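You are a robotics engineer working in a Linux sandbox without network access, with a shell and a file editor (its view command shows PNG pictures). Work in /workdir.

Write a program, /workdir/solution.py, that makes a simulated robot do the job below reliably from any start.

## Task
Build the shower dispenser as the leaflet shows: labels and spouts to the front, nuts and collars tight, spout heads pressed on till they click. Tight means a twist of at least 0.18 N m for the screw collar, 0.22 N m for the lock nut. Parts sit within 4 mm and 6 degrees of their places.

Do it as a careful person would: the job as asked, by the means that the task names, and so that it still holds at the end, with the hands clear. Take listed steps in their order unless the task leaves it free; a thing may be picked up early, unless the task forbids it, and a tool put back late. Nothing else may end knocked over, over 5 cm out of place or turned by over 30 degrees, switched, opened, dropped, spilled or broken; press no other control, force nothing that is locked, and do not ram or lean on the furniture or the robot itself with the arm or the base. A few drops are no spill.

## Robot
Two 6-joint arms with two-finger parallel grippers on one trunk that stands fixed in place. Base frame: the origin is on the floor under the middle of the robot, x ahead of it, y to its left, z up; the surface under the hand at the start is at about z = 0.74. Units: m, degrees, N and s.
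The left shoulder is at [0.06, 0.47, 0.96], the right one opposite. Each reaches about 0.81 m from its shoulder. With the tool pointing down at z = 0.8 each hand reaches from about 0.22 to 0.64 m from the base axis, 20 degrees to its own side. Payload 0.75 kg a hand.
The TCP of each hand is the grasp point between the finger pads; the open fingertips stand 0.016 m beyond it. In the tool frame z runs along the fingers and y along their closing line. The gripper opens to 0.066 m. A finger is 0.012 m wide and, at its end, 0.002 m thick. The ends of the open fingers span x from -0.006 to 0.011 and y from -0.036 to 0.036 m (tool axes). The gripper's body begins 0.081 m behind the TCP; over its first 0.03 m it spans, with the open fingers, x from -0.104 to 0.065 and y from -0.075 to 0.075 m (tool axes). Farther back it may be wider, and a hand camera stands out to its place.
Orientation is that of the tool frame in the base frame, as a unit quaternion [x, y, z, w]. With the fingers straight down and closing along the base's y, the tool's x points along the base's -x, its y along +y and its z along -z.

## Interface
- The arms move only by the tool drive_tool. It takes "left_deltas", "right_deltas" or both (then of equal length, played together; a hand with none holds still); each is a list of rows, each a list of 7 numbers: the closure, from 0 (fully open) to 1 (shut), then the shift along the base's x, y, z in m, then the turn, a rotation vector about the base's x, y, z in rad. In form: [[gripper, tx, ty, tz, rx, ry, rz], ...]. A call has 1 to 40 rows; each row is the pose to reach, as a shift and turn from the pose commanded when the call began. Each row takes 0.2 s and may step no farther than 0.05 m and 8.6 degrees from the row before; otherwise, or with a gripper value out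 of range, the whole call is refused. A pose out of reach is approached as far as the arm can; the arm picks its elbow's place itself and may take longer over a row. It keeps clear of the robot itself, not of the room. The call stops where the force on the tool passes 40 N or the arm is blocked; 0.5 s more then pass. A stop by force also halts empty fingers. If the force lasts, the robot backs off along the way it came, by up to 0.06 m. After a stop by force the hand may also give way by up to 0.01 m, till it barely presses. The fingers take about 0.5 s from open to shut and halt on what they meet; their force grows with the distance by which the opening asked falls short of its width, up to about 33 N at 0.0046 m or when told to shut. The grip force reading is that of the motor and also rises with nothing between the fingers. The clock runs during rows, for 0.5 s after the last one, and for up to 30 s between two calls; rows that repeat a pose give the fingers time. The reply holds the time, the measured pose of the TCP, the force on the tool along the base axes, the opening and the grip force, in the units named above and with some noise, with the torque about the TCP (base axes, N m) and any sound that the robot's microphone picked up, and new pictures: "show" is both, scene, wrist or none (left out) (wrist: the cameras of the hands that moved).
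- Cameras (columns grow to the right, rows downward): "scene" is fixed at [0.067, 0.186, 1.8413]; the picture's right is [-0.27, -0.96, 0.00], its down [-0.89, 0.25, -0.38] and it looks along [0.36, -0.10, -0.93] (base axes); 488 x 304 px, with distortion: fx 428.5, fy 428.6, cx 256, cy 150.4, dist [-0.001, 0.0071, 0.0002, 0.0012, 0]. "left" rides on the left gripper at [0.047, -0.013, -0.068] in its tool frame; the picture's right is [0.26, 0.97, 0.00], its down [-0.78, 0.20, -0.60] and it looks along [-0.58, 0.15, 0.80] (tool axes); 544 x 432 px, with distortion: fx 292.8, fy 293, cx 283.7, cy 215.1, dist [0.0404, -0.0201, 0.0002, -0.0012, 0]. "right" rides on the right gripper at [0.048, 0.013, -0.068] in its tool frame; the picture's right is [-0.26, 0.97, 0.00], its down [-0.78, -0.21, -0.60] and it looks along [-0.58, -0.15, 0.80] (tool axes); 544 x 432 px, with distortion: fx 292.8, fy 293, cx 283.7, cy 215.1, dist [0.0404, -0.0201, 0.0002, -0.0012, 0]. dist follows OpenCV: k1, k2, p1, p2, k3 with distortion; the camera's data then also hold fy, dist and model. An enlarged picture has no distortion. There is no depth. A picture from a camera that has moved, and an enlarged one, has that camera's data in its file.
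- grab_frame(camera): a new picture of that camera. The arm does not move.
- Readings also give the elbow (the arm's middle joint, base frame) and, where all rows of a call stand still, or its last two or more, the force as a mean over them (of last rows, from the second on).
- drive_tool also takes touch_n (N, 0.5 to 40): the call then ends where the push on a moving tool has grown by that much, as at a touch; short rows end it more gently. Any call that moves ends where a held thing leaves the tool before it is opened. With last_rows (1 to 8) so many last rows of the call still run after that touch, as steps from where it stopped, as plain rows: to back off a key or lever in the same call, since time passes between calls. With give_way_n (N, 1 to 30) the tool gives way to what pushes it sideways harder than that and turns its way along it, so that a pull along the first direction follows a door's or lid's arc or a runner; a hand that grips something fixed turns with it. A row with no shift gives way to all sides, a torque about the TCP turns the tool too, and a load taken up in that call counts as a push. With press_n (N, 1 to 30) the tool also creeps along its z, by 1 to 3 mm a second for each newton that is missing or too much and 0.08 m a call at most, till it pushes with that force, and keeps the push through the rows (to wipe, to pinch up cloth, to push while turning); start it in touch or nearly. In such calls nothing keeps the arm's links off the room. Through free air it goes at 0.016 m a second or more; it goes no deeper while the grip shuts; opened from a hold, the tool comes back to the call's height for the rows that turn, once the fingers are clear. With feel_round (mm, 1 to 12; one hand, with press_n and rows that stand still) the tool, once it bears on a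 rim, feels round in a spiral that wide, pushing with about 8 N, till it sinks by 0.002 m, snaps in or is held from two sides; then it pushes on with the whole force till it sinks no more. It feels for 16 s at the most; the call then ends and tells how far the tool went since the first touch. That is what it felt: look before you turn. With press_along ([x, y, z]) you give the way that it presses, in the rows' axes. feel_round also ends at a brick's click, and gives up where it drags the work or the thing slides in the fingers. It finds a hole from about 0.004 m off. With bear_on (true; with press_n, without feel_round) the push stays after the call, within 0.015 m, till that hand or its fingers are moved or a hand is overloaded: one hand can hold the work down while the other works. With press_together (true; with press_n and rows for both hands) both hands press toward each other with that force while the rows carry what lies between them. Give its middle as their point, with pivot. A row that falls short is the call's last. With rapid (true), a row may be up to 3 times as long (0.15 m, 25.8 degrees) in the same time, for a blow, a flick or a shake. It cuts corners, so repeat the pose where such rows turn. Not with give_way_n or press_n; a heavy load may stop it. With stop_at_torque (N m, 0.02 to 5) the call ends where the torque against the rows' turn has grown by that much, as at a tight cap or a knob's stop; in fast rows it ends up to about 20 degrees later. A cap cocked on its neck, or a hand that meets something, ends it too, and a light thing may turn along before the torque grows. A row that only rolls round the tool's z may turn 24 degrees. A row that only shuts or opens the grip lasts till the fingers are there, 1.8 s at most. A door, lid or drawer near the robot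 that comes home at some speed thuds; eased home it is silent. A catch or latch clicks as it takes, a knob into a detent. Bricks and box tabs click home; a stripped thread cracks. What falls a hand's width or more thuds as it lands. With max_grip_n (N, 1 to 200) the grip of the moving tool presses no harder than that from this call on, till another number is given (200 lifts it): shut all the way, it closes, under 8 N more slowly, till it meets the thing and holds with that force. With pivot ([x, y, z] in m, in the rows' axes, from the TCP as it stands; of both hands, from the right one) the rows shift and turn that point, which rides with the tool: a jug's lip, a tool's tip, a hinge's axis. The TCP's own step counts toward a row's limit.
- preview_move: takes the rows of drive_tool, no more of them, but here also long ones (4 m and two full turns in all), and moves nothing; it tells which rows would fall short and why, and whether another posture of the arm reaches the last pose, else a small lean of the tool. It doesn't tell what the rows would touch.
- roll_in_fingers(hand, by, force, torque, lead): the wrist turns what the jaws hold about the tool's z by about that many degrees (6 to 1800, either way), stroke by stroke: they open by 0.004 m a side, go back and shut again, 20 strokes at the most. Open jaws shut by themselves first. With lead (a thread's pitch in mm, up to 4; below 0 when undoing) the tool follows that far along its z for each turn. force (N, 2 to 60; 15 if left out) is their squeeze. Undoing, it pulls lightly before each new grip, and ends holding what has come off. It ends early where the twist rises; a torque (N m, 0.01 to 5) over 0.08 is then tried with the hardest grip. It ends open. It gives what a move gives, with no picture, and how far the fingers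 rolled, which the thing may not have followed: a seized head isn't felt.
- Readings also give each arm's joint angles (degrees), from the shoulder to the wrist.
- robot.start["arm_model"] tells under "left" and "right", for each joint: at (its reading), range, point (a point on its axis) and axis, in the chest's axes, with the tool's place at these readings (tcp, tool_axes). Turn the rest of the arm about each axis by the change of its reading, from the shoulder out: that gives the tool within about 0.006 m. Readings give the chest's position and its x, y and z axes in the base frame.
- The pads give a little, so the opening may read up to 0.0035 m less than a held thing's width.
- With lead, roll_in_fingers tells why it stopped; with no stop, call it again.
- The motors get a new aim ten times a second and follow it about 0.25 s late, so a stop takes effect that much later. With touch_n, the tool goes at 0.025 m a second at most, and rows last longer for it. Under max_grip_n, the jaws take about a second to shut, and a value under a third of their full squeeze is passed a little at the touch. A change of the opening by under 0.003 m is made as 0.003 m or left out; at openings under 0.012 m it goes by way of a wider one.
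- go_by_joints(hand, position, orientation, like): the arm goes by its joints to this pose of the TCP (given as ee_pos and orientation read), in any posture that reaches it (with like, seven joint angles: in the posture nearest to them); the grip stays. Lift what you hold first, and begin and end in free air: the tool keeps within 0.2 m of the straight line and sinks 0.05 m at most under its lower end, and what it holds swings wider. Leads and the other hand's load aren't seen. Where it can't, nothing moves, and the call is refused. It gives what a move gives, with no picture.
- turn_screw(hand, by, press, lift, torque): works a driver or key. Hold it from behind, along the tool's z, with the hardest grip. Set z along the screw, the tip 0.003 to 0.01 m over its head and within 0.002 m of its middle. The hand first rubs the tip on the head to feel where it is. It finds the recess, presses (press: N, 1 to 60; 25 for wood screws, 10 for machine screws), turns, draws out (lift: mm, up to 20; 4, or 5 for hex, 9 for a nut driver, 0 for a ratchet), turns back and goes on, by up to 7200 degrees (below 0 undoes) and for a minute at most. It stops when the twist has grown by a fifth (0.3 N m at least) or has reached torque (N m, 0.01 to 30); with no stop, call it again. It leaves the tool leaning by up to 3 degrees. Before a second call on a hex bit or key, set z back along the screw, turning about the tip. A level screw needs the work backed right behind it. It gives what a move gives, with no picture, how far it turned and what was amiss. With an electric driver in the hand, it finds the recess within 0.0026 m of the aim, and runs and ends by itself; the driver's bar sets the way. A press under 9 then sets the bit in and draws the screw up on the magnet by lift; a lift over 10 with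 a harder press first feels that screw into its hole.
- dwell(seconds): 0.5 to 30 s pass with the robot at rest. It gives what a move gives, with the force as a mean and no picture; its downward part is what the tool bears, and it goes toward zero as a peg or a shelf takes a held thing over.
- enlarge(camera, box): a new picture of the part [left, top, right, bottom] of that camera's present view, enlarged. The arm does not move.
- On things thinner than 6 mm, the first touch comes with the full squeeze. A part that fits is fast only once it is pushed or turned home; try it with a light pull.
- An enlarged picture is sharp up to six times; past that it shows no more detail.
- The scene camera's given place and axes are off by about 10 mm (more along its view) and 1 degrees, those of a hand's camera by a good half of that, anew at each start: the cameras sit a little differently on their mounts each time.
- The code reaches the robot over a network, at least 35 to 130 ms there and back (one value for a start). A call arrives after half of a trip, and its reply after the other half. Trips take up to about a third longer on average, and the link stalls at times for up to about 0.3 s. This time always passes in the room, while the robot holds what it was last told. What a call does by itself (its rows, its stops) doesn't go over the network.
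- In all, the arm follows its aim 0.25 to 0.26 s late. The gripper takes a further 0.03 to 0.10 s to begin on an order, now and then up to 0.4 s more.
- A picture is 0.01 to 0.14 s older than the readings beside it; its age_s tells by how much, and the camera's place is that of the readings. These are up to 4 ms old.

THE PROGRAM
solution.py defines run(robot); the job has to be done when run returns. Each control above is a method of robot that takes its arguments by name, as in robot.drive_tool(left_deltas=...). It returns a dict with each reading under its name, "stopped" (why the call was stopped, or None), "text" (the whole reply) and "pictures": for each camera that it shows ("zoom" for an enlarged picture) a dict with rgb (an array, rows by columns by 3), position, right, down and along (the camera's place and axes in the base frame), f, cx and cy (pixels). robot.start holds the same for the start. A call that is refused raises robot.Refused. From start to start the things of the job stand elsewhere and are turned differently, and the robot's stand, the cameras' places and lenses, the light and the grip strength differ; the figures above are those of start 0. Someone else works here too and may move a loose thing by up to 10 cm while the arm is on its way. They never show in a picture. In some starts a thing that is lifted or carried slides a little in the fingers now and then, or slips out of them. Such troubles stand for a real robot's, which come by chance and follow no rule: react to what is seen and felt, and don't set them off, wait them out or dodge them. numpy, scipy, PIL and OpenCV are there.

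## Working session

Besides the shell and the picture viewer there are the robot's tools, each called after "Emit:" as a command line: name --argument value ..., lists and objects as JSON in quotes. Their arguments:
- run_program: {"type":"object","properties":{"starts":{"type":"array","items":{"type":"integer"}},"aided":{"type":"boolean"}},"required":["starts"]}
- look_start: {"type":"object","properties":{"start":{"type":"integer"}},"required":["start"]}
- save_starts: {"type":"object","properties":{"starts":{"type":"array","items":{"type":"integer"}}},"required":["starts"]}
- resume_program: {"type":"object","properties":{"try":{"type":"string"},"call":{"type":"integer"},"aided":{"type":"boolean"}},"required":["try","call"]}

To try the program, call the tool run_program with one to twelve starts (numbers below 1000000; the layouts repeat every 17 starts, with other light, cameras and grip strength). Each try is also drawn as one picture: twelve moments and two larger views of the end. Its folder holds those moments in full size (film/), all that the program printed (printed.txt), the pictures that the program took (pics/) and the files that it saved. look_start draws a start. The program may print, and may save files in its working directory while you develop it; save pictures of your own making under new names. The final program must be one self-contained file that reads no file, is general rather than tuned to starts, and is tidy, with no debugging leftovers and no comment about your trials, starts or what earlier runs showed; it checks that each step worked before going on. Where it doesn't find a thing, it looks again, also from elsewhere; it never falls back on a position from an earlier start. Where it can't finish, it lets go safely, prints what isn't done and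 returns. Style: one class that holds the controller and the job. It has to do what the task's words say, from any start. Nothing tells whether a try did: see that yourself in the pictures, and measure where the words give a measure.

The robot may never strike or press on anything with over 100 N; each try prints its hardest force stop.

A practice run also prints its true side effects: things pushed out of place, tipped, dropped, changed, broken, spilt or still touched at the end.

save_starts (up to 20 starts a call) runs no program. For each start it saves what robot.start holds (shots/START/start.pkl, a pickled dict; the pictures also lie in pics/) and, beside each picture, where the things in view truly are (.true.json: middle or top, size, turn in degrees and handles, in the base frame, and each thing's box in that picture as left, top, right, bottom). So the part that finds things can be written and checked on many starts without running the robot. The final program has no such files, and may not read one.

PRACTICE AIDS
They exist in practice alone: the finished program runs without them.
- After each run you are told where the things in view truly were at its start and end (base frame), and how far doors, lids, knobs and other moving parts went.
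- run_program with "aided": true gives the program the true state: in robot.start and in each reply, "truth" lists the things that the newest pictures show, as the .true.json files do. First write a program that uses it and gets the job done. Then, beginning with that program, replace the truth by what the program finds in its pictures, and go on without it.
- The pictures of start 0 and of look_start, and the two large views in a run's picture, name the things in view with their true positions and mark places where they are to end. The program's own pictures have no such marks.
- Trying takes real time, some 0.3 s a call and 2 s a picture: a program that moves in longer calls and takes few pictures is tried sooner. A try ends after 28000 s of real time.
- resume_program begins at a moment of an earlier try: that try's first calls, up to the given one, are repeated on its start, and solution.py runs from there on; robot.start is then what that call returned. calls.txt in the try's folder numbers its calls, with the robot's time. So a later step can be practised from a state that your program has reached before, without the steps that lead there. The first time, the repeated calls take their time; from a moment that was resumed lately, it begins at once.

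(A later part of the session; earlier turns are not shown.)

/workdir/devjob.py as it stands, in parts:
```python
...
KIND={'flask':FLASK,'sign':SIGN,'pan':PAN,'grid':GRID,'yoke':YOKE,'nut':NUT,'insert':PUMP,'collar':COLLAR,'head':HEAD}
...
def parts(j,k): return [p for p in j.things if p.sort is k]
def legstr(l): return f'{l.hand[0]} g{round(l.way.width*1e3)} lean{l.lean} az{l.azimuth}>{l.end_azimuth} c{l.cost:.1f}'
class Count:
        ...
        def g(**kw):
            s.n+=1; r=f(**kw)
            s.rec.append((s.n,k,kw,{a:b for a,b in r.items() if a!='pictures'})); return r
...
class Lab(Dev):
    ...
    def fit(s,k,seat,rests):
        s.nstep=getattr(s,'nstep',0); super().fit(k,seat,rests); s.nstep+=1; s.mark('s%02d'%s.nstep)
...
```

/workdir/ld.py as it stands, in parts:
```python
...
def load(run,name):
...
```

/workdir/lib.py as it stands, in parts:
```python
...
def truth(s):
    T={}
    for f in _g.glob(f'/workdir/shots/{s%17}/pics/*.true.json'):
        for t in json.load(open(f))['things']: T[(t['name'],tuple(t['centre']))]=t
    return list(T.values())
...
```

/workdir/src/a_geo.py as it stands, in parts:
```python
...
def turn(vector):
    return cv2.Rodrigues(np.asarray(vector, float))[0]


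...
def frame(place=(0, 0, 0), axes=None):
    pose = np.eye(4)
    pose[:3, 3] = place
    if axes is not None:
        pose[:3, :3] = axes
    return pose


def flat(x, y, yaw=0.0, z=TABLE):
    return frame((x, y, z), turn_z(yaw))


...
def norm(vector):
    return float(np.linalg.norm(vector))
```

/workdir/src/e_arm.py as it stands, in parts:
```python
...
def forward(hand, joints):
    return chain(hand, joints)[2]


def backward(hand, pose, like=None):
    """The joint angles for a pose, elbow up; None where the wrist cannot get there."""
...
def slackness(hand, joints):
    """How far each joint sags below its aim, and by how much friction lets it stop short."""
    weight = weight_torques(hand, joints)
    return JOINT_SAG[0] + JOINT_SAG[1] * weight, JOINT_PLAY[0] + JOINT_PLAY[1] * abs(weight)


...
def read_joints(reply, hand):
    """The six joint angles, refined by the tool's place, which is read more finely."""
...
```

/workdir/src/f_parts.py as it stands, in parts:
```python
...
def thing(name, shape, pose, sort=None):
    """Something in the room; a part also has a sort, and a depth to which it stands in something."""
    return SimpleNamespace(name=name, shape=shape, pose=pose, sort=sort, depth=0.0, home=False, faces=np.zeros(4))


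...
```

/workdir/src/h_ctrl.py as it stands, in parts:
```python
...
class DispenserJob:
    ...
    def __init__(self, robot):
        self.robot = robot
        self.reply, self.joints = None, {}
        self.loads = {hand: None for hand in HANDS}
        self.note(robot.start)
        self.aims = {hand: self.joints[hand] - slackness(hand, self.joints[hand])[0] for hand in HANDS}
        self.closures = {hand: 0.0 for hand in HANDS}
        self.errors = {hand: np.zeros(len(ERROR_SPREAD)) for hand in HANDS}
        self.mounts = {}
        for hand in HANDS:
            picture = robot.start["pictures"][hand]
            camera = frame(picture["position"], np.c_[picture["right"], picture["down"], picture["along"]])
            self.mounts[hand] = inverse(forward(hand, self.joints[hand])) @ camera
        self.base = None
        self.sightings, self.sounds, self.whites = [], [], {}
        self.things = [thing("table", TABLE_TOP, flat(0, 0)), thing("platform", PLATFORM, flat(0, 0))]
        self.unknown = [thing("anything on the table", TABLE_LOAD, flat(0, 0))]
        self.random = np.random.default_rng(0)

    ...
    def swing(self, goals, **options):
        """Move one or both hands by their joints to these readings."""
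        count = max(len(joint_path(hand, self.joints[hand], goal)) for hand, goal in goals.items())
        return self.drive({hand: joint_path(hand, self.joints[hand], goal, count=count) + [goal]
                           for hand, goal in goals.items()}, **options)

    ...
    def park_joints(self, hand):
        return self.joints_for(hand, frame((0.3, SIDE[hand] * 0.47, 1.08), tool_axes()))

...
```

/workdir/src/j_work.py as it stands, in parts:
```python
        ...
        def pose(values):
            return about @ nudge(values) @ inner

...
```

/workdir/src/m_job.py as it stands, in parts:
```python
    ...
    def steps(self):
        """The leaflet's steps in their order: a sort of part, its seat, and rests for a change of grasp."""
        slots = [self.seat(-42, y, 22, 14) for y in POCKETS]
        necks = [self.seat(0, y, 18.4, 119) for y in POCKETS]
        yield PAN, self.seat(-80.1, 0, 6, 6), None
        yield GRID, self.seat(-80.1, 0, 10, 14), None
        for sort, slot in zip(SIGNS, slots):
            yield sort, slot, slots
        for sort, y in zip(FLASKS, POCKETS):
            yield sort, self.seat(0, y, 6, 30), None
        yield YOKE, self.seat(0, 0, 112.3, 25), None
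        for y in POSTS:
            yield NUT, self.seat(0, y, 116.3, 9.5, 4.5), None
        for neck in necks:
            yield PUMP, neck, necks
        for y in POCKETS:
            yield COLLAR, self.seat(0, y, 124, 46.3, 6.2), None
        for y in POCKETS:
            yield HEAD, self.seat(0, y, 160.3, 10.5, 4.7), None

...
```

```bash
cd /workdir && python - <<'E'
s=open('src/h_ctrl.py').read()
s=s.replace('''        self.reply, self.joints = None, {}
''','''        self.reply, self.joints, self.sounds = None, {}, []
''').replace("self.sightings, self.sounds, self.whites = [], [], {}","self.sightings, self.whites = [], {}")
open('src/h_ctrl.py','w').write(s)
E
cat > mock.py <<'E'
exec(open('/workdir/devjob.py').read())
class MockRobot:
    class Refused(Exception): pass
    def __init__(s,n):
        s.start=pickle.load(open(f'/workdir/shots/{n%17}/start.pkl','rb')); s.q={h:read_joints(s.start,h) for h in HANDS}; s.aim={h:s.q[h]-slackness(h,s.q[h])[0] for h in HANDS}; s.w={h:.066 for h in HANDS}; s.t=0; s.n=0; s.job=None; s.tw=0; s.np=0
    def read(s,**k):
        r=dict(stopped=None,text='',pictures={}); r.update(k); s.n+=1
        for h in HANDS:
            q=s.q[h]/DEG; r.update({h+'_joint angles':[q[0],q[1],0,*q[2:]],h+'_ee_pos':forward(h,s.q[h])[:3,3],h+'_gripper_width':s.w[h],h+'_grasp_force':0,h+'_ft_force':np.zeros(3)})
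            r[h+'_moment']=np.array([0,0,s.tw])
        return r
    def grab_frame(s,camera): s.np+=1; return s.read(pictures={camera:s.start['pictures'][camera]})
    def drive_tool(s,**k):
        x={}
        for h in HANDS:
            R=k.get(h+'_deltas')
            if R is None: continue
            assert len(R)<=40; P=last=forward(h,s.aim[h]); s.t+=.5+.2*len(R)
            for r in R:
                Q=frame(P[:3,3]+r[1:4],turn(r[4:])@P[:3,:3]); g=gap(last,Q); assert norm(g[:3])<.05 and norm(g[3:])<8.6*DEG,g; last=Q
                a=backward(h,Q,s.aim[h]); s.aim[h]=s.aim[h] if a is None else a
                sag,play=slackness(h,s.q[h]); s.q[h]=np.clip(s.q[h],s.aim[h]+sag-play,s.aim[h]+sag+play)
            s.w[h]=max(.066*(1-R[-1][0]),s.job.leg.way.width-.001 if R[-1][0]==1 else 0)
        if 'stop_at_torque' in k:
            s.job.k=getattr(s.job,'k',0)+1
            if s.job.k%4==0: x['stopped']='torque'; s.tw=.7
        if s.job.pressing: x['heard']='snap'
        return s.read(**x)
class Mock(DispenserJob):
    pressing=False
    def fit_thing(s,views,one,spread,about=None,guesses=60): return SimpleNamespace(share=1,pose=one.pose)
    def read_label(s,f,V): return True
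    def press_on(s,*a): s.pressing=True; super().press_on(*a); s.pressing=False
    def carry(s,p,l):
        s.leg=l; s.robot.tw=0; print(p.name.split()[-1],legstr(l)+(f' s{l.span}' if p.sort.thread else ''),end=' | ',flush=True); super().carry(p,l)
    def recover(s,p,l): raise ValueError('recover')
def mock(n,things=None):
    R=MockRobot(n); j=R.job=Mock(R); j.unknown=[]; K={k.name:k for k in list(KIND.values())+SIGNS+FLASKS+[LEAFLET]}
    j.things=things or pickle.load(open(f'/workdir/v/things{n}.pkl','rb')); T={t['name']:t for t in truth(n)}
    for t in j.things:
        t.faces=np.ones(4)
        if t.sort is not None: t.sort=K[t.name]; t.shape=t.sort.shape; t.depth=t.sort.depth
        if 'flask' in t.name: t.pose=flat(*t.pose[:2,3],(T[t.name]['yaw']+90)*DEG)
        if t.name=='base': j.base=t.pose
    if not any(t.name=='rack' for t in j.things):
      for shape, sorts in ((SIGN_RACK, SIGNS), (PUMP_RACK, [PUMP]), (YOKE_RESTS, [YOKE])):
        places = np.array([part.pose[:2, 3] for part in j.parts(*sorts)])
        along = np.linalg.svd(places - places.mean(0))[2][0] if len(places) > 1 else j.parts(*sorts)[0].pose[:2, 1]
        j.things.append(thing("rack", shape, flat(*places.mean(0), np.arctan2(-along[0], along[1]))))
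    j.leg=SimpleNamespace(way=SimpleNamespace(width=0)); j.swing({h:j.park_joints(h) for h in HANDS}); return j
if __name__=='__main__':
    import traceback,io
    for n in eval(sys.argv[1]):
        j=mock(n); t0=time.time(); print('\nstart',n); _print=print
        def print(*a,**k):
            if not str(a[0]).startswith('   '): _print(*a,**k)
        try:
            for st in j.steps(): j.fit(*st)
        except Exception: _print(traceback.format_exc()[-900:])
        print=_print; print('\n cpu',round(time.time()-t0),'sim',round(j.robot.t),'calls',j.robot.n,'pics',j.robot.np)
E
(timeout 550 python mock.py 18,24 > o1.txt 2>&1 & timeout 550 python mock.py 29,32 > o2.txt 2>&1; wait; cat o1.txt o2.txt)
```

```text
start 18
pan l g2 lean40 az90>270 c3.2 | grid l g4 lean40 az270>270 c4.0 | sign l g5 lean20 az270>270 c4.2 | Traceback (most recent call last):
  File "/workdir/mock.py", line 58, in <module>
    for st in j.steps(): j.fit(*st)
                         ~~~~~^^^^^
  File "SRC", line 1720, in fit
    part, leg = self.next_leg(parts, seat, rests)
                ~~~~~~~~~~~~~^^^^^^^^^^^^^^^^^^^^
  File "SRC", line 1710, in next_leg
    plans.append((part, self.plan_leg(part, seat, free)))
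                        ~~~~~~~~~~~~~^^^^^^^^^^^^^^^^^^
  File "SRC", line 1389, in plan_leg
    raise Setback("no grasp found for the %s" % part.name)
Setback: no grasp found for the conditioner sign


 cpu 2 sim 87 calls 59 pics 17

start 24
pan l g2 lean-12 az270>90 c0.9 | grid l g4 lean-12 az270>90 c1.4 | sign l g5 lean10 az90>270 c1.3 | sign l g5 lean20 az90>270 c2.0 | sign l g5 lean40 az90>270 c4.0 | flask l g26 lean-12 az90>90 c1.8 | flask l g26 lean40 az0>0 c3.2 | flask l g26 lean10 az75>75 c8.6 | flask r g26 lean40 az330>330 c2.9 | yoke r g48 lean20 az90>90 c2.1 | nut r g27 lean0 az60>105 c8.1 s0.0434 | nut l g27 lean0 az255>105 c2.6 s150 | nut r g27 lean0 az45>75 c2.7 s150 | insert r g14 lean40 az330>45 c2.6 | insert r g14 lean30 az330>45 c1.8 | insert r g14 lean20 az15>30 c1.3 | collar r g34 lean0 az225>45 c9.1 s0.05 | collar l g34 lean20 az75>15 c3.6 s120 | collar r g34 lean30 az60>105 c4.6 s105 | collar r g34 lean20 az90>120 c3.3 s150 | head r g27 lean40 az15>15 c3.0 | head r g27 lean20 az30>30 c2.9 | head r g27 lean30 az330>330 c2.9 | 
 cpu 106 sim 1072 calls 603 pics 118

start 29
pan l g2 lean-12 az90>90 c0.8 | grid l g4 lean-12 az270>90 c1.4 | sign l g5 lean0 az270>90 c2.0 | sign l g5 lean20 az270>270 c2.0 | sign l g5 lean40 az270>270 c4.0 | flask l g26 lean-12 az165>165 c1.6 | flask l g26 lean-25 az165>165 c2.1 | flask l g26 lean-40 az150>150 c3.2 | yoke l g48 lean30 az270>270 c3.1 | nut l g27 lean40 az300>30 c6.7 s150 | nut r g27 lean20 az315>90 c3.9 s105 | insert r g14 lean60 az45>60 c7.0 | insert r g14 lean50 az60>30 c3.7 | insert r g14 lean30 az45>45 c2.4 | collar r g34 lean0 az135>90 c9.4 s0.05 | collar l g34 lean20 az225>15 c3.8 s105 | collar r g34 lean0 az45>0 c11.0 s0.05 | collar l g34 lean30 az195>360 c5.5 s75 | collar r g34 lean30 az30>75 c6.7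 s75 | head r g27 lean0 az30>30 c6.6 | head l g27 lean20 az345>345 c1.3 | head r g27 lean-40 az210>210 c3.2 | head r g27 lean40 az0>0 c2.6 | 
 cpu 103 sim 985 calls 601 pics 118

start 32
pan l g2 lean0 az270>90 c0.7 | grid l g4 lean10 az90>270 c1.2 | sign l g5 lean-12 az90>90 c1.9 | sign l g5 lean-12 az90>90 c1.4 | sign l g5 lean-25 az90>90 c2.5 | flask l g26 lean10 az0>0 c1.5 | flask l g26 lean-40 az195>195 c2.9 | flask l g26 lean0 az330>330 c7.9 | flask l g26 lean30 az315>315 c2.3 | yoke l g48 lean20 az270>270 c1.6 | nut r g27 lean0 az60>165 c8.1 s0.0434 | nut l g27 lean0 az225>105 c2.6 s150 | nut r g27 lean10 az180>120 c2.8 s150 | insert r g14 lean50 az60>45 c4.1 | insert r g14 lean40 az105>60 c2.4 | insert r g14 lean20 az345>45 c1.6 | collar r g34 lean-12 az135>195 c8.4 s0.05 | collar l g34 lean10 az165>30 c2.8 s150 | collar r g34 lean30 az315>75 c6.4 s60 | collar r g34 lean20 az75>105 c5.0 s120 | head r g27 lean0 az15>15 c6.3 | head l g27 lean10 az345>345 c1.0 | head r g27 lean-40 az210>210 c3.4 | head r g27 lean20 az0>0 c1.6 | 
 cpu 138 sim 1072 calls 619 pics 123
```

```bash
cd /workdir && python - <<'E'
s=open('src/m_job.py').read()
s=s.replace('''        for sort, slot in zip(SIGNS, slots):
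            yield sort, slot, slots
        for sort, y in zip(FLASKS, POCKETS):
''','''        for sort, slot in zip(SIGNS[::-1], slots[::-1]):
            yield sort, slot, slots
        for sort, y in zip(FLASKS[::-1], POCKETS[::-1]):
''')
open('src/m_job.py','w').write(s)
E
(timeout 550 python mock.py 18,33 > o1.txt 2>&1 & timeout 550 python mock.py 31,26 > o2.txt 2>&1; wait; cat o1.txt o2.txt)
```

```text
start 18
pan l g2 lean40 az90>270 c3.2 | grid l g4 lean40 az270>270 c4.0 | sign l g5 lean20 az270>270 c9.9 | sign r g5 lean10 az90>270 c1.4 | sign l g5 lean50 az270>270 c6.4 | sign l g5 lean20 az270>270 c4.2 | flask r g26 lean20 az270>270 c1.8 | flask l g26 lean50 az285>285 c4.4 | flask l g26 lean0 az30>30 c7.3 | flask r g26 lean20 az60>60 c1.8 | yoke r g48 lean0 az270>270 c0.8 | nut r g27 lean30 az135>105 c4.7 s105 | nut r g27 lean-12 az0>135 c2.8 s150 | insert r g14 lean20 az75>45 c1.4 | insert r g14 lean10 az90>45 c1.0 | insert r g14 lean10 az45>330 c1.0 | collar r g34 lean20 az60>105 c3.5 s120 | collar r g34 lean0 az300>45 c2.7 s150 | collar r g34 lean0 az45>180 c3.2 s150 | head r g27 lean-12 az195>195 c1.4 | head r g27 lean-12 az150>150 c1.1 | head r g27 lean0 az345>345 c0.8 | 
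 cpu 51 sim 1001 calls 582 pics 113

start 33
pan l g2 lean-12 az270>90 c0.9 | grid l g4 lean-12 az270>90 c1.4 | sign l g5 lean-40 az270>90 c3.8 | sign l g5 lean20 az90>270 c2.0 | sign l g5 lean10 az270>270 c1.3 | flask l g26 lean40 az300>300 c3.2 | flask l g26 lean20 az120>120 c8.0 | flask l g26 lean-25 az150>150 c2.0 | flask l g26 lean20 az150>150 c7.6 | flask l g26 lean-12 az165>165 c1.5 | yoke r g48 lean20 az90>90 c1.9 | nut r g27 lean0 az60>120 c8.2 s0.0434 | nut l g27 lean0 az240>105 c2.6 s150 | nut r g27 lean10 az255>150 c2.8 s150 | insert r g14 lean40 az60>45 c2.6 | insert r g14 lean30 az60>45 c1.8 | insert r g14 lean20 az30>45 c1.3 | collar r g34 lean0 az330>0 c9.1 s0.05 | collar l g34 lean20 az285>15 c3.6 s120 | collar r g34 lean30 az315>105 c4.4 s120 | collar r g34 lean20 az0>120 c4.1 s150 | head r g27 lean-40 az195>195 c2.7 | head r g27 lean-25 az195>195 c1.5 | head r g27 lean10 az30>30 c1.2 | 
 cpu 109 sim 1102 calls 623 pics 123

start 31
pan l g2 lean-12 az270>90 c1.1 | grid l g4 lean10 az270>270 c3.7 | sign l g5 lean10 az90>270 c7.0 | sign r g5 lean10 az270>270 c1.4 | sign l g5 lean30 az90>270 c2.9 | sign l g5 lean10 az270>270 c1.3 | flask l g26 lean20 az120>120 c7.8 | flask r g26 lean20 az0>0 c1.8 | flask l g26 lean30 az315>315 c2.2 | flask l g26 lean-25 az195>195 c2.8 | yoke r g48 lean0 az270>270 c1.7 | nut r g27 lean30 az180>90 c5.4 s75 | nut r g27 lean-12 az45>75 c2.7 s150 | insert r g14 lean20 az315>45 c1.6 | insert r g14 lean10 az270>45 c1.0 | insert r g14 lean10 az120>135 c1.0 | collar r g34 lean20 az285>105 c3.9 s105 | collar r g34 lean0 az285>45 c2.7 s150 | Traceback (most recent call last):
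  File "/workdir/mock.py", line 58, in <module>
    for st in j.steps(): j.fit(*st)
                         ~~~~~^^^^^
  File "SRC", line 1720, in fit
    part, leg = self.next_leg(parts, seat, rests)
                ~~~~~~~~~~~~~^^^^^^^^^^^^^^^^^^^^
  File "SRC", line 1710, in next_leg
    plans.append((part, self.plan_leg(part, seat, free)))
                        ~~~~~~~~~~~~~^^^^^^^^^^^^^^^^^^
  File "SRC", line 1389, in plan_leg
    raise Setback("no grasp found for the %s" % part.name)
Setback: no grasp found for the screw collar


 cpu 32 sim 844 calls 486 pics 93

start 26
pan l g2 lean-12 az270>90 c0.9 | grid l g4 lean-12 az270>90 c1.5 | sign l g5 lean-40 az270>90 c4.5 | sign l g5 lean20 az90>270 c2.4 | sign l g5 lean10 az90>270 c1.4 | flask l g26 lean0 az90>90 c8.7 | flask l g26 lean-40 az120>120 c3.1 | flask l g26 lean60 az0>0 c6.1 | flask l g26 lean20 az345>345 c1.8 | yoke l g48 lean40 az270>270 c3.5 | nut l g27 lean30 az300>45 c4.4 s150 | nut r g27 lean20 az165>105 c3.4 s135 | insert r g14 lean60 az60>30 c6.0 | insert r g14 lean40 az345>45 c3.2 | insert r g14 lean30 az60>45 c1.9 | collar l g34 lean30 az300>30 c5.0 s135 | collar r g34 lean-12 az165>270 c11.9 s0.05 | collar l g34 lean30 az195>345 c6.3 s60 | Traceback (most recent call last):
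  File "/workdir/mock.py", line 58, in <module>
    for st in j.steps(): j.fit(*st)
                         ~~~~~^^^^^
  File "SRC", line 1720, in fit
    part, leg = self.next_leg(parts, seat, rests)
                ~~~~~~~~~~~~~^^^^^^^^^^^^^^^^^^^^
  File "SRC", line 1710, in next_leg
    plans.append((part, self.plan_leg(part, seat, free)))
                        ~~~~~~~~~~~~~^^^^^^^^^^^^^^^^^^
  File "SRC", line 1389, in plan_leg
    raise Setback("no grasp found for the %s" % part.name)
Setback: no grasp found for the screw collar


 cpu 61 sim 824 calls 481 pics 93
```

Emit:
run_program --starts '[0,18,24,33]'

```text
start 0: the program ran to its end; ended at 305 s after 167 calls; force stops 0; side effects: none; picture: runs/030_start0/film.png
truly, at the start (base frame, m): shampoo flask middle [0.588, 0.272, 0.805], turned -104.0 degrees; shampoo sign middle [0.489, 0.234, 0.761], turned -92.0 degrees; pump insert middle [0.506, -0.152, 0.824], turned -86.0 degrees; conditioner flask middle [0.513, 0.137, 0.805], turned -35.0 degrees; conditioner sign middle [0.495, 0.374, 0.761], turned -92.0 degrees; pump insert middle [0.51, -0.212, 0.824], turned -86.0 degrees; body wash flask middle [0.433, 0.513, 0.805], turned -67.0 degrees; body wash sign middle [0.492, 0.304, 0.761], turned -92.0 degrees; pump insert middle [0.514, -0.271, 0.824], turned -86.0 degrees; locking yoke middle [0.251, 0.011, 0.754], turned -93.0 degrees; drip pan middle [0.34, 0.317, 0.749], turned -92.0 degrees; drip grid middle [0.226, 0.327, 0.754], turned -77.0 degrees; screw collar middle [0.391, -0.139, 0.749], turned -87.0 degrees; spout head middle [0.311, -0.209, 0.751], turned -127.0 degrees; screw collar middle [0.4, -0.295, 0.749], turned -59.0 degrees; spout head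 middle [0.278, -0.281, 0.751], turned -98.0 degrees
truly, at the end (base frame, m): shampoo flask middle [0.588, 0.272, 0.805], turned -104.0 degrees; shampoo sign middle [0.489, 0.234, 0.761], turned -92.0 degrees; pump insert middle [0.506, -0.152, 0.824], turned -86.0 degrees; conditioner flask middle [0.513, 0.137, 0.805], turned -35.0 degrees; conditioner sign middle [0.495, 0.374, 0.761], turned -92.0 degrees; pump insert middle [0.51, -0.212, 0.824], turned -86.0 degrees; body wash flask middle [0.433, 0.513, 0.805], turned -67.0 degrees; body wash sign middle [0.492, 0.304, 0.761], turned -92.0 degrees; pump insert middle [0.514, -0.271, 0.824], turned -86.0 degrees; locking yoke middle [0.251, 0.011, 0.754], turned -93.0 degrees; drip pan middle [0.358, 0.029, 0.755], turned 90.0 degrees; drip grid middle [0.226, 0.326, 0.754], turned -77.0 degrees; screw collar middle [0.391, -0.139, 0.749], turned -87.0 degrees; spout head middle [0.311, -0.209, 0.751], turned -127.0 degrees; screw collar middle [0.4, -0.295, 0.749], turned -59.0 degrees; spout head middle [0.278, -0.281, 0.751], turned -98.0 degrees

start 18: the program ran to its end; ended at 580 s after 350 calls; force stops 0; side effects: none; picture: runs/030_start18/film.png
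truly, at the start (base frame, m): shampoo flask middle [0.362, 0.068, 0.805], turned 87.0 degrees; shampoo sign middle [0.443, 0.12, 0.761], turned -90.0 degrees; pump insert middle [0.561, -0.366, 0.824], turned -85.0 degrees; conditioner flask middle [0.548, 0.096, 0.805], turned -109.0 degrees; conditioner sign middle [0.443, 0.26, 0.761], turned -90.0 degrees; pump insert middle [0.567, -0.426, 0.824], turned -85.0 degrees; body wash flask middle [0.564, -0.112, 0.805], turned 71.0 degrees; body wash sign middle [0.443, 0.19, 0.761], turned -90.0 degrees; pump insert middle [0.572, -0.486, 0.824], turned -85.0 degrees; locking yoke middle [0.292, -0.118, 0.754], turned -88.0 degrees; drip pan middle [0.353, 0.324, 0.749], turned -99.0 degrees; drip grid middle [0.269, 0.229, 0.754], turned -98.0 degrees; spout head middle [0.333, -0.342, 0.751], turned -108.0 degrees; screw collar middle [0.437, -0.363, 0.749], turned 94.0 degrees; spout head middle [0.326, -0.427, 0.751], turned 61.0 degrees; screw collar middle [0.459, -0.474, 0.749], turned -56.0 degrees
truly, at the end (base frame, m): shampoo flask middle [0.362, 0.068, 0.805], turned 87.0 degrees; shampoo sign middle [0.446, -0.048, 0.779], turned -90.0 degrees; pump insert middle [0.561, -0.366, 0.824], turned -85.0 degrees; conditioner flask middle [0.548, 0.096, 0.805], turned -109.0 degrees; conditioner sign middle [0.447, -0.121, 0.779], turned -90.0 degrees; pump insert middle [0.567, -0.426, 0.824], turned -85.0 degrees; body wash flask middle [0.571, -0.113, 0.805], turned 76.0 degrees; body wash sign middle [0.446, -0.192, 0.779], turned 90.0 degrees; pump insert middle [0.572, -0.486, 0.824], turned -85.0 degrees; locking yoke middle [0.292, -0.118, 0.754], turned -88.0 degrees; drip pan middle [0.408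, -0.119, 0.755], turned 90.0 degrees; drip grid middle [0.406, -0.119, 0.764], turned -90.0 degrees; screw collar middle [0.581, -0.264, 0.749], turned -66.0 degrees; spout head middle [0.333, -0.342, 0.751], turned -108.0 degrees; screw collar middle [0.437, -0.363, 0.749], turned 94.0 degrees; spout head middle [0.326, -0.427, 0.751], turned 61.0 degrees

start 24: the program ran to its end; ended at 1703 s after 841 calls; force stops 0; side effects: none; picture: runs/030_start24/film.png
truly, at the start (base frame, m): shampoo flask middle [0.626, 0.482, 0.805], turned 87.0 degrees; shampoo sign middle [0.464, 0.248, 0.761], turned -78.0 degrees; pump insert middle [0.583, -0.313, 0.824], turned -104.0 degrees; conditioner flask middle [0.556, 0.174, 0.805], turned 160.0 degrees; conditioner sign middle [0.435, 0.385, 0.761], turned -78.0 degrees; pump insert middle [0.568, -0.371, 0.824], turned -104.0 degrees; body wash flask middle [0.616, 0.283, 0.805], turned 155.0 degrees; body wash sign middle [0.45, 0.316, 0.761], turned -78.0 degrees; pump insert middle [0.554, -0.429, 0.824], turned -104.0 degrees; locking yoke middle [0.292, -0.023, 0.754], turned -105.0 degrees; drip pan middle [0.353, 0.271, 0.749], turned -89.0 degrees; drip grid middle [0.284, 0.327, 0.754], turned -89.0 degrees; screw collar middle [0.539, -0.185, 0.749], turned -119.0 degrees; spout head middle [0.455, -0.209, 0.751], turned 73.0 degrees; screw collar middle [0.458, -0.314, 0.749], turned -127.0 degrees; spout head middle [0.364, -0.246, 0.751], turned 163.0 degrees
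truly, at the end (base frame, m): shampoo flask middle [0.489, 0.052, 0.811], turned -89.0 degrees; shampoo sign middle [0.446, 0.051, 0.779], turned -90.0 degrees; pump insert middle [0.49, -0.019, 0.835], turned -141.0 degrees; conditioner flask middle [0.489, -0.019, 0.811], turned -90.0 degrees; conditioner sign middle [0.447, -0.021, 0.779], turned -90.0 degrees; pump insert middle [0.488, 0.052, 0.835], turned -141.0 degrees; body wash flask middle [0.488, -0.092, 0.811], turned -91.0 degrees; body wash sign middle [0.446, -0.093, 0.779], turned -90.0 degrees; pump insert middle [0.488, -0.091, 0.835], turned -155.0 degrees; locking yoke middle [0.488, -0.021, 0.854], turned -90.0 degrees; drip pan middle [0.408, -0.021, 0.755], turned 90.0 degrees; drip grid middle [0.41, -0.022, 0.764], turned 90.0 degrees; screw collar middle [0.539, -0.185, 0.749], turned -119.0 degrees; spout head middle [0.455, -0.209, 0.751], turned 73.0 degrees; screw collar middle [0.459, -0.313, 0.749], turned -126.0 degrees; spout head middle [0.364, -0.246, 0.751], turned 163.0 degrees

start 33: the program ran to its end; ended at 484 s after 290 calls; force stops 0; side effects: none; picture: runs/030_start33/film.png
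truly, at the start (base frame, m): shampoo flask middle [0.68, 0.305, 0.805], turned 100.0 degrees; shampoo sign middle [0.437, 0.227, 0.761], turned -100.0 degrees; pump insert middle [0.536, -0.291, 0.824], turned -55.0 degrees; conditioner flask middle [0.598, 0.163, 0.805], turned 96.0 degrees; conditioner sign middle [0.461, 0.365, 0.761], turned -100.0 degrees; pump insert middle [0.57, -0.341, 0.824], turned -55.0 degrees; body wash flask middle [0.529, 0.417, 0.805], turned -67.0 degrees; body wash sign middle [0.449, 0.296, 0.761], turned -100.0 degrees; pump insert middle [0.605, -0.39, 0.824], turned -55.0 degrees; locking yoke middle [0.296, -0.037, 0.754], turned -100.0 degrees; drip pan middle [0.36, 0.245, 0.749], turned -85.0 degrees; drip grid middle [0.288, 0.26, 0.754], turned -91.0 degrees; screw collar middle [0.461, -0.2, 0.749], turned -118.0 degrees; spout head middle [0.354, -0.238, 0.751], turned -67.0 degrees; screw collar middle [0.45, -0.289, 0.749], turned -88.0 degrees; spout head middle [0.339, -0.315, 0.751], turned 63.0 degrees
truly, at the end (base frame, m): shampoo flask middle [0.68, 0.305, 0.805], turned 100.0 degrees; shampoo sign middle [0.435, 0.228, 0.761], turned -100.0 degrees; pump insert middle [0.536, -0.291, 0.824], turned -55.0 degrees; conditioner flask middle [0.598, 0.163, 0.805], turned 96.0 degrees; conditioner sign middle [0.46, 0.365, 0.761], turned -101.0 degrees; pump insert middle [0.57, -0.341, 0.824], turned -55.0 degrees; body wash flask middle [0.529, 0.417, 0.805], turned -67.0 degrees; body wash sign middle [0.447, 0.296, 0.761], turned -101.0 degrees; pump insert middle [0.605, -0.39, 0.824], turned -55.0 degrees; locking yoke middle [0.296, -0.037, 0.754], turned -100.0 degrees; drip pan middle [0.408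, -0.021, 0.755], turned 90.0 degrees; drip grid middle [0.408, -0.021, 0.764], turned 90.0 degrees; screw collar middle [0.461, -0.2, 0.749], turned -118.0 degrees; spout head middle [0.354, -0.238, 0.751], turned -67.0 degrees; screw collar middle [0.45, -0.289, 0.749], turned -88.0 degrees; spout head middle [0.339, -0.315, 0.751], turned 63.0 degrees
```

```bash
cd /workdir; cat > lg.sh <<'E'
#!/bin/bash
grep -v -E "^   ([0-9]+ glide|fingers)" runs/$1/log.txt | sed -e 's/  */ /g' | cut -c1-${2:-150}
E
chmod +x lg.sh; ./lg.sh 030_start0 | tail -n 52; for s in 18 33; do echo; ./lg.sh 030_start$s | tail -n 28; done
```

```text
 label conditioner flask [ 7.51 0. 0. -4.06] True
 label body wash flask [ 2.55 -3.16 0. 0. ] True
== MARK s00 112 245
CARRY drip pan l g2 lean0 az270>90 c0.6 span 0.014 call 112 to [-80.1 0. 6. ]
 fit#1 drip pan rest share 0.79 n172 [-0.35 -0.69 -0.77 0. 0.01 -0.59]
 fit#2 drip pan rest share 0.87 n109 [-0.21 0. -0.56 0.01 -0.01 -0.02]
 fit#3 drip pan rest share 0.83 n103 [-0.01 -0.25 -0.09 -0.01 -0.01 -0.15]
 fit#4 drip pan held share 0.71 n47 [-0.01 0.33 0.01 -0.3 -0.07 0.07]
 fit#5 drip pan held share 0.70 n47 [ 0. 0.02 -0.25 -0.08 -0.09 0.05]
 fit#6 drip pan rest share 0.90 n73 [ 0.72 0. -0.79 0.01 0. 0.08]
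 RESULT drip pan [ -0.72 -0. -0.79 0. 0. -179.92]
== MARK s01 141 318
CARRY drip grid l g4 lean0 az270>90 c2.2 span 0.014 call 141 to [-80.1 0. 10. ]
 fit#7 drip grid rest share 0.89 n236 [-0.22 -1.7 -0.49 -0. -0.01 -0.2 ]
 fit#8 drip grid rest share 0.75 n161 [ 1.19 -1.2 -0.34 -0.04 -0. -0.02]
 fit#9 drip grid rest share 0.70 n156 [-0.13 0.29 -0.13 -0.07 -0.06 0.1 ]
 fit#10 drip grid held share 0.69 n61 [-0.1 0.03 0.32 -0.69 0.2 -0.47]
Setback: no clear way for the left arm
 fit#11 drip grid held share 0.65 n61 [ 0.09 -0.03 -0.17 -0.33 -0.24 0.23]
Traceback (most recent call last):
 File "SRC", line 1723, in fit
 self.carry(part, leg)
 ~~~~~~~~~~^^^^^^^^^^^
 File "<string>", line 69, in carry
 File "SRC", line 1505, in carry
 self.travel(hand, self.tool_for(hand, pose, place.depth + HOVER))
 ~~~~~~~~~~~^^^^^^^^^^^^^^^^^^^^^^^^^^^^^^^^^^^^^^^^^^^^^^^^^^^^^^
 File "SRC", line 1291, in travel
 if self.drive({hand: self.route(hand, goal)})["stopped"]:
 ~~~~~~~~~~^^^^^^^^^^^^
 File "SRC", line 1284, in route
 raise Setback("no clear way for the %s arm" % hand)
<run_path>.Setback: no clear way for the left arm

During handling of the above exception, another exception occurred:

Traceback (most recent call last):
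 File "solution.py", line 5, in run
 try: j.build()
 ~~~~~~~^^
 File "SRC", line 1766, in build
 self.fit(*step)
 ~~~~~~~~^^^^^^^
 File "<string>", line 75, in fit
 File "SRC", line 1728, in fit
 self.recover(part, leg)
 ~~~~~~~~~~~~^^^^^^^^^^^
 File "SRC", line 1756, in recover
 stances = [frame((last[2, 3] - TABLE) * UP)] + [np.eye(4)] * (last[2, 3] > TABLE + 3 * MM)
 ~~~~~~~~~~~~^~~~~~~~~~~~~~~~~~~~~~~~~~~~~~~
TypeError: can't multiply sequence by non-int of type 'numpy.bool'


 self.carry(part, leg)
 ~~~~~~~~~~^^^^^^^^^^^
 File "<string>", line 69, in carry
 File "SRC", line 1508, in carry
 self.insert(hand, shifted(pose, place.rise * UP), place.depth - place.rise)
 ~~~~~~~~~~~^^^^^^^^^^^^^^^^^^^^^^^^^^^^^^^^^^^^^^^^^^^^^^^^^^^^^^^^^^^^^^^^
 File "SRC", line 1480, in insert
 raise Setback("the %s does not go into its place" % load.part.name)
<run_path>.Setback: the body wash flask does not go into its place

During handling of the above exception, another exception occurred:

Traceback (most recent call last):
 File "solution.py", line 5, in run
 try: j.build()
 ~~~~~~~^^
 File "SRC", line 1766, in build
 self.fit(*step)
 ~~~~~~~~^^^^^^^
 File "<string>", line 75, in fit
 File "SRC", line 1728, in fit
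 self.recover(part, leg)
 ~~~~~~~~~~~~^^^^^^^^^^^
 File "SRC", line 1756, in recover
 stances = [frame((last[2, 3] - TABLE) * UP)] + [np.eye(4)] * (last[2, 3] > TABLE + 3 * MM)
 ~~~~~~~~~~~~^~~~~~~~~~~~~~~~~~~~~~~~~~~~~~~
TypeError: can't multiply sequence by non-int of type 'numpy.bool'


 self.carry(part, leg)
 ~~~~~~~~~~^^^^^^^^^^^
 File "<string>", line 69, in carry
 File "SRC", line 1508, in carry
 self.insert(hand, shifted(pose, place.rise * UP), place.depth - place.rise)
 ~~~~~~~~~~~^^^^^^^^^^^^^^^^^^^^^^^^^^^^^^^^^^^^^^^^^^^^^^^^^^^^^^^^^^^^^^^^
 File "SRC", line 1480, in insert
 raise Setback("the %s does not go into its place" % load.part.name)
<run_path>.Setback: the body wash sign does not go into its place

During handling of the above exception, another exception occurred:

Traceback (most recent call last):
 File "solution.py", line 5, in run
 try: j.build()
 ~~~~~~~^^
 File "SRC", line 1766, in build
 self.fit(*step)
 ~~~~~~~~^^^^^^^
 File "<string>", line 75, in fit
 File "SRC", line 1728, in fit
 self.recover(part, leg)
 ~~~~~~~~~~~~^^^^^^^^^^^
 File "SRC", line 1756, in recover
 stances = [frame((last[2, 3] - TABLE) * UP)] + [np.eye(4)] * (last[2, 3] > TABLE + 3 * MM)
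 ~~~~~~~~~~~~^~~~~~~~~~~~~~~~~~~~~~~~~~~~~~~
TypeError: can't multiply sequence by non-int of type 'numpy.bool'
```

```bash
cd /workdir && ./lg.sh 030_start24 130 | grep -v -E "^ fit#|^ File|~~|cand" | cut -c1-130 | head -150
```

```text
 label shampoo flask [ 0. 0. -3.38 -4.71] False
 label shampoo flask [ 0. 0. -3.57 -5.17] False
 label conditioner flask [ 0. 0. -3.98 -5.86] False
 label conditioner flask [ 0. -3.98 -6.51 -0.07] False
 label body wash flask [ 0.13 -4.51 -3.55 0. ] False
 label body wash flask [ 0.38 -5.06 -3.55 0. ] True
== MARK s00 119 276
CARRY drip pan l g2 lean-12 az270>90 c0.9 span 0.014 call 119 to [-80.1 0. 6. ]
 RESULT drip pan [ -0.11 0. -1.51 0. 0. 179.92]
== MARK s01 142 320
CARRY drip grid l g4 lean-12 az270>90 c1.4 span 0.014 call 142 to [-80.1 0. 10. ]
 RESULT drip grid [ 1.24 -1.14 0.1 0. 0. -179.71]
== MARK s02 166 361
CARRY body wash sign l g5 lean-40 az90>90 c3.8 span 0.014 call 166 to [-42. -72. 22.]
 RESULT body wash sign [-0.62 -1.12 -0.84 0. 0. -0.21]
== MARK s03 195 400
CARRY conditioner sign l g5 lean20 az270>270 c2.0 span 0.014 call 195 to [-42. 0. 22.]
 RESULT conditioner sign [-0.17 -0.58 -0.14 0. 0. 0.17]
== MARK s04 231 453
CARRY shampoo sign l g5 lean10 az270>270 c1.3 span 0.014 call 231 to [-42. 72. 22.]
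 RESULT shampoo sign [-0.41 -0.43 -0.38 0. 0. 0.15]
== MARK s05 262 496
CARRY body wash flask l g26 lean10 az120>120 c8.7 span 0.0416 call 262 to [-163. 199.03 0. ]
 RESULT body wash flask [-0.32 -0.62 2.33 0. 0. -0.07]
CARRY body wash flask r g26 lean40 az15>15 c3.0 span 0.033600000000000005 call 284 to [ 0. -72. 6.]
 RESULT body wash flask [-0.25 0.76 -0.93 0. 0. -0.25]
== MARK s06 362 673
CARRY conditioner flask l g26 lean-40 az180>180 c3.1 span 0.033600000000000005 call 362 to [0. 0. 6.]
 RESULT conditioner flask [ 0.33 0.81 0.1 0. 0. -0.28]
 label conditioner flask [ 0.58 -3.98 -6.51 -0.07] True
== MARK s07 389 751
CARRY shampoo flask l g26 lean-12 az90>90 c1.8 span 0.033600000000000005 call 389 to [ 0. 72. 6.]
 RESULT shampoo flask [-0.79 -0.56 1.37 0. 0. 0.71]
 label shampoo flask [ 0.58 0. -3.57 -5.17] True
== MARK s08 416 807
CARRY locking yoke l g48 lean30 az270>270 c2.1 span 0.056 call 416 to [ 0. 0. 112.3]
 RESULT locking yoke [-0.3 -0.56 -0.08 0. 0. 0.03]
== MARK s09 441 856
CARRY lock nut r g27 lean0 az60>150 c8.1 span 0.0434 call 441 to [-209.97 12.06 0. ]
 RESULT lock nut [-1.68 0.79 -1.77 0. 0. 90. ]
CARRY lock nut l g27 lean0 az75>315 c2.7 span 150 call 462 to [ 0. 132. 116.3]
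 run 150 0.16 0.025 None
 run 149 0.17 0.0246 None
 run 149 0.14 0.0246 None
 run 150 0.14 0.0246 None
 run 150 0.14 0.0246 None
 run 150 0.1 0.025 None
 run 149 0.16 0.0261 None
 run 150 0.12 0.0257 None
 run 150 0.17 0.0246 None
 run 149 0.16 0.0257 None
 run 149 0.18 0.0261 None
 run 149 0.17 0.0246 None
 run 149 0.16 0.0246 None
 run 149 0.18 0.0246 None
 run 33 -0.24 0.0246 stopped in row 6 (left hand): the torque grew by the amount asked; the commanded pose is now the measured one
 tight [ 0. 0.17 0.23 0.29 0.26 0.25 0.2 0.18 0.08 0.03 -0.06 -0. 0.25 0.33 0.49]
 RESULT lock nut [ 0.17 0.39 -0.31 0. 0. -120. ]
== MARK s10 566 1308
CARRY lock nut r g27 lean0 az45>60 c2.7 span 150 call 566 to [ 0. -132. 116.3]
 run 150 0.1 0.0261 None
 run 150 0.14 0.0261 None
 run 150 0.13 0.0246 None
 run 150 0.13 0.0257 None
 run 150 0.13 0.0261 None
 run 149 0.11 0.0246 None
 run 150 0.1 0.0246 None
 run 150 0.09 0.0261 None
 run 150 0.13 0.0261 None
 run 150 0.14 0.0246 None
 run 150 0.18 0.0257 None
 run 150 0.08 0.0261 None
 run 150 0.16 0.0246 None
 run 105 -0.3 0.0246 stopped in row 18 (right hand): the torque grew by the amount asked; the commanded pose is now the measured o
 tight [ 0. 0.06 0.03 -0.11 0.15 0.19 0.3 0.39]
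 RESULT lock nut [-0.68 -1.09 -0.37 0. 0. 15. ]
== MARK s11 656 1613
CARRY pump insert r g14 lean40 az90>45 c2.7 span 0.022 call 656 to [ 0. 72. 18.4]
 RESULT pump insert [ -0.11 -0.26 0.04 0. 0. -45. ]
== MARK s12 689 1677
CARRY pump insert r g14 lean30 az90>45 c1.8 span 0.022 call 689 to [ 0. 0. 18.4]
 RESULT pump insert [ 1.63 0.34 -0.12 0. 0. -45. ]
== MARK s13 720 1719
CARRY pump insert r g14 lean20 az105>45 c1.3 span 0.022 call 720 to [ 0. -72. 18.4]
 RESULT pump insert [ -0.01 0.02 -0.4 0. 0. -60. ]
== MARK s14 753 1759
CARRY screw collar r g34 lean0 az105>150 c9.1 span 0.05 call 753 to [-194.78 4.22 0. ]
Setback: the screw collar does not go into its place
Traceback (most recent call last):
<run_path>.Setback: the screw collar does not go into its place

During handling of the above exception, another exception occurred:

Traceback (most recent call last):
TypeError: can't multiply sequence by non-int of type 'numpy.bool'
```

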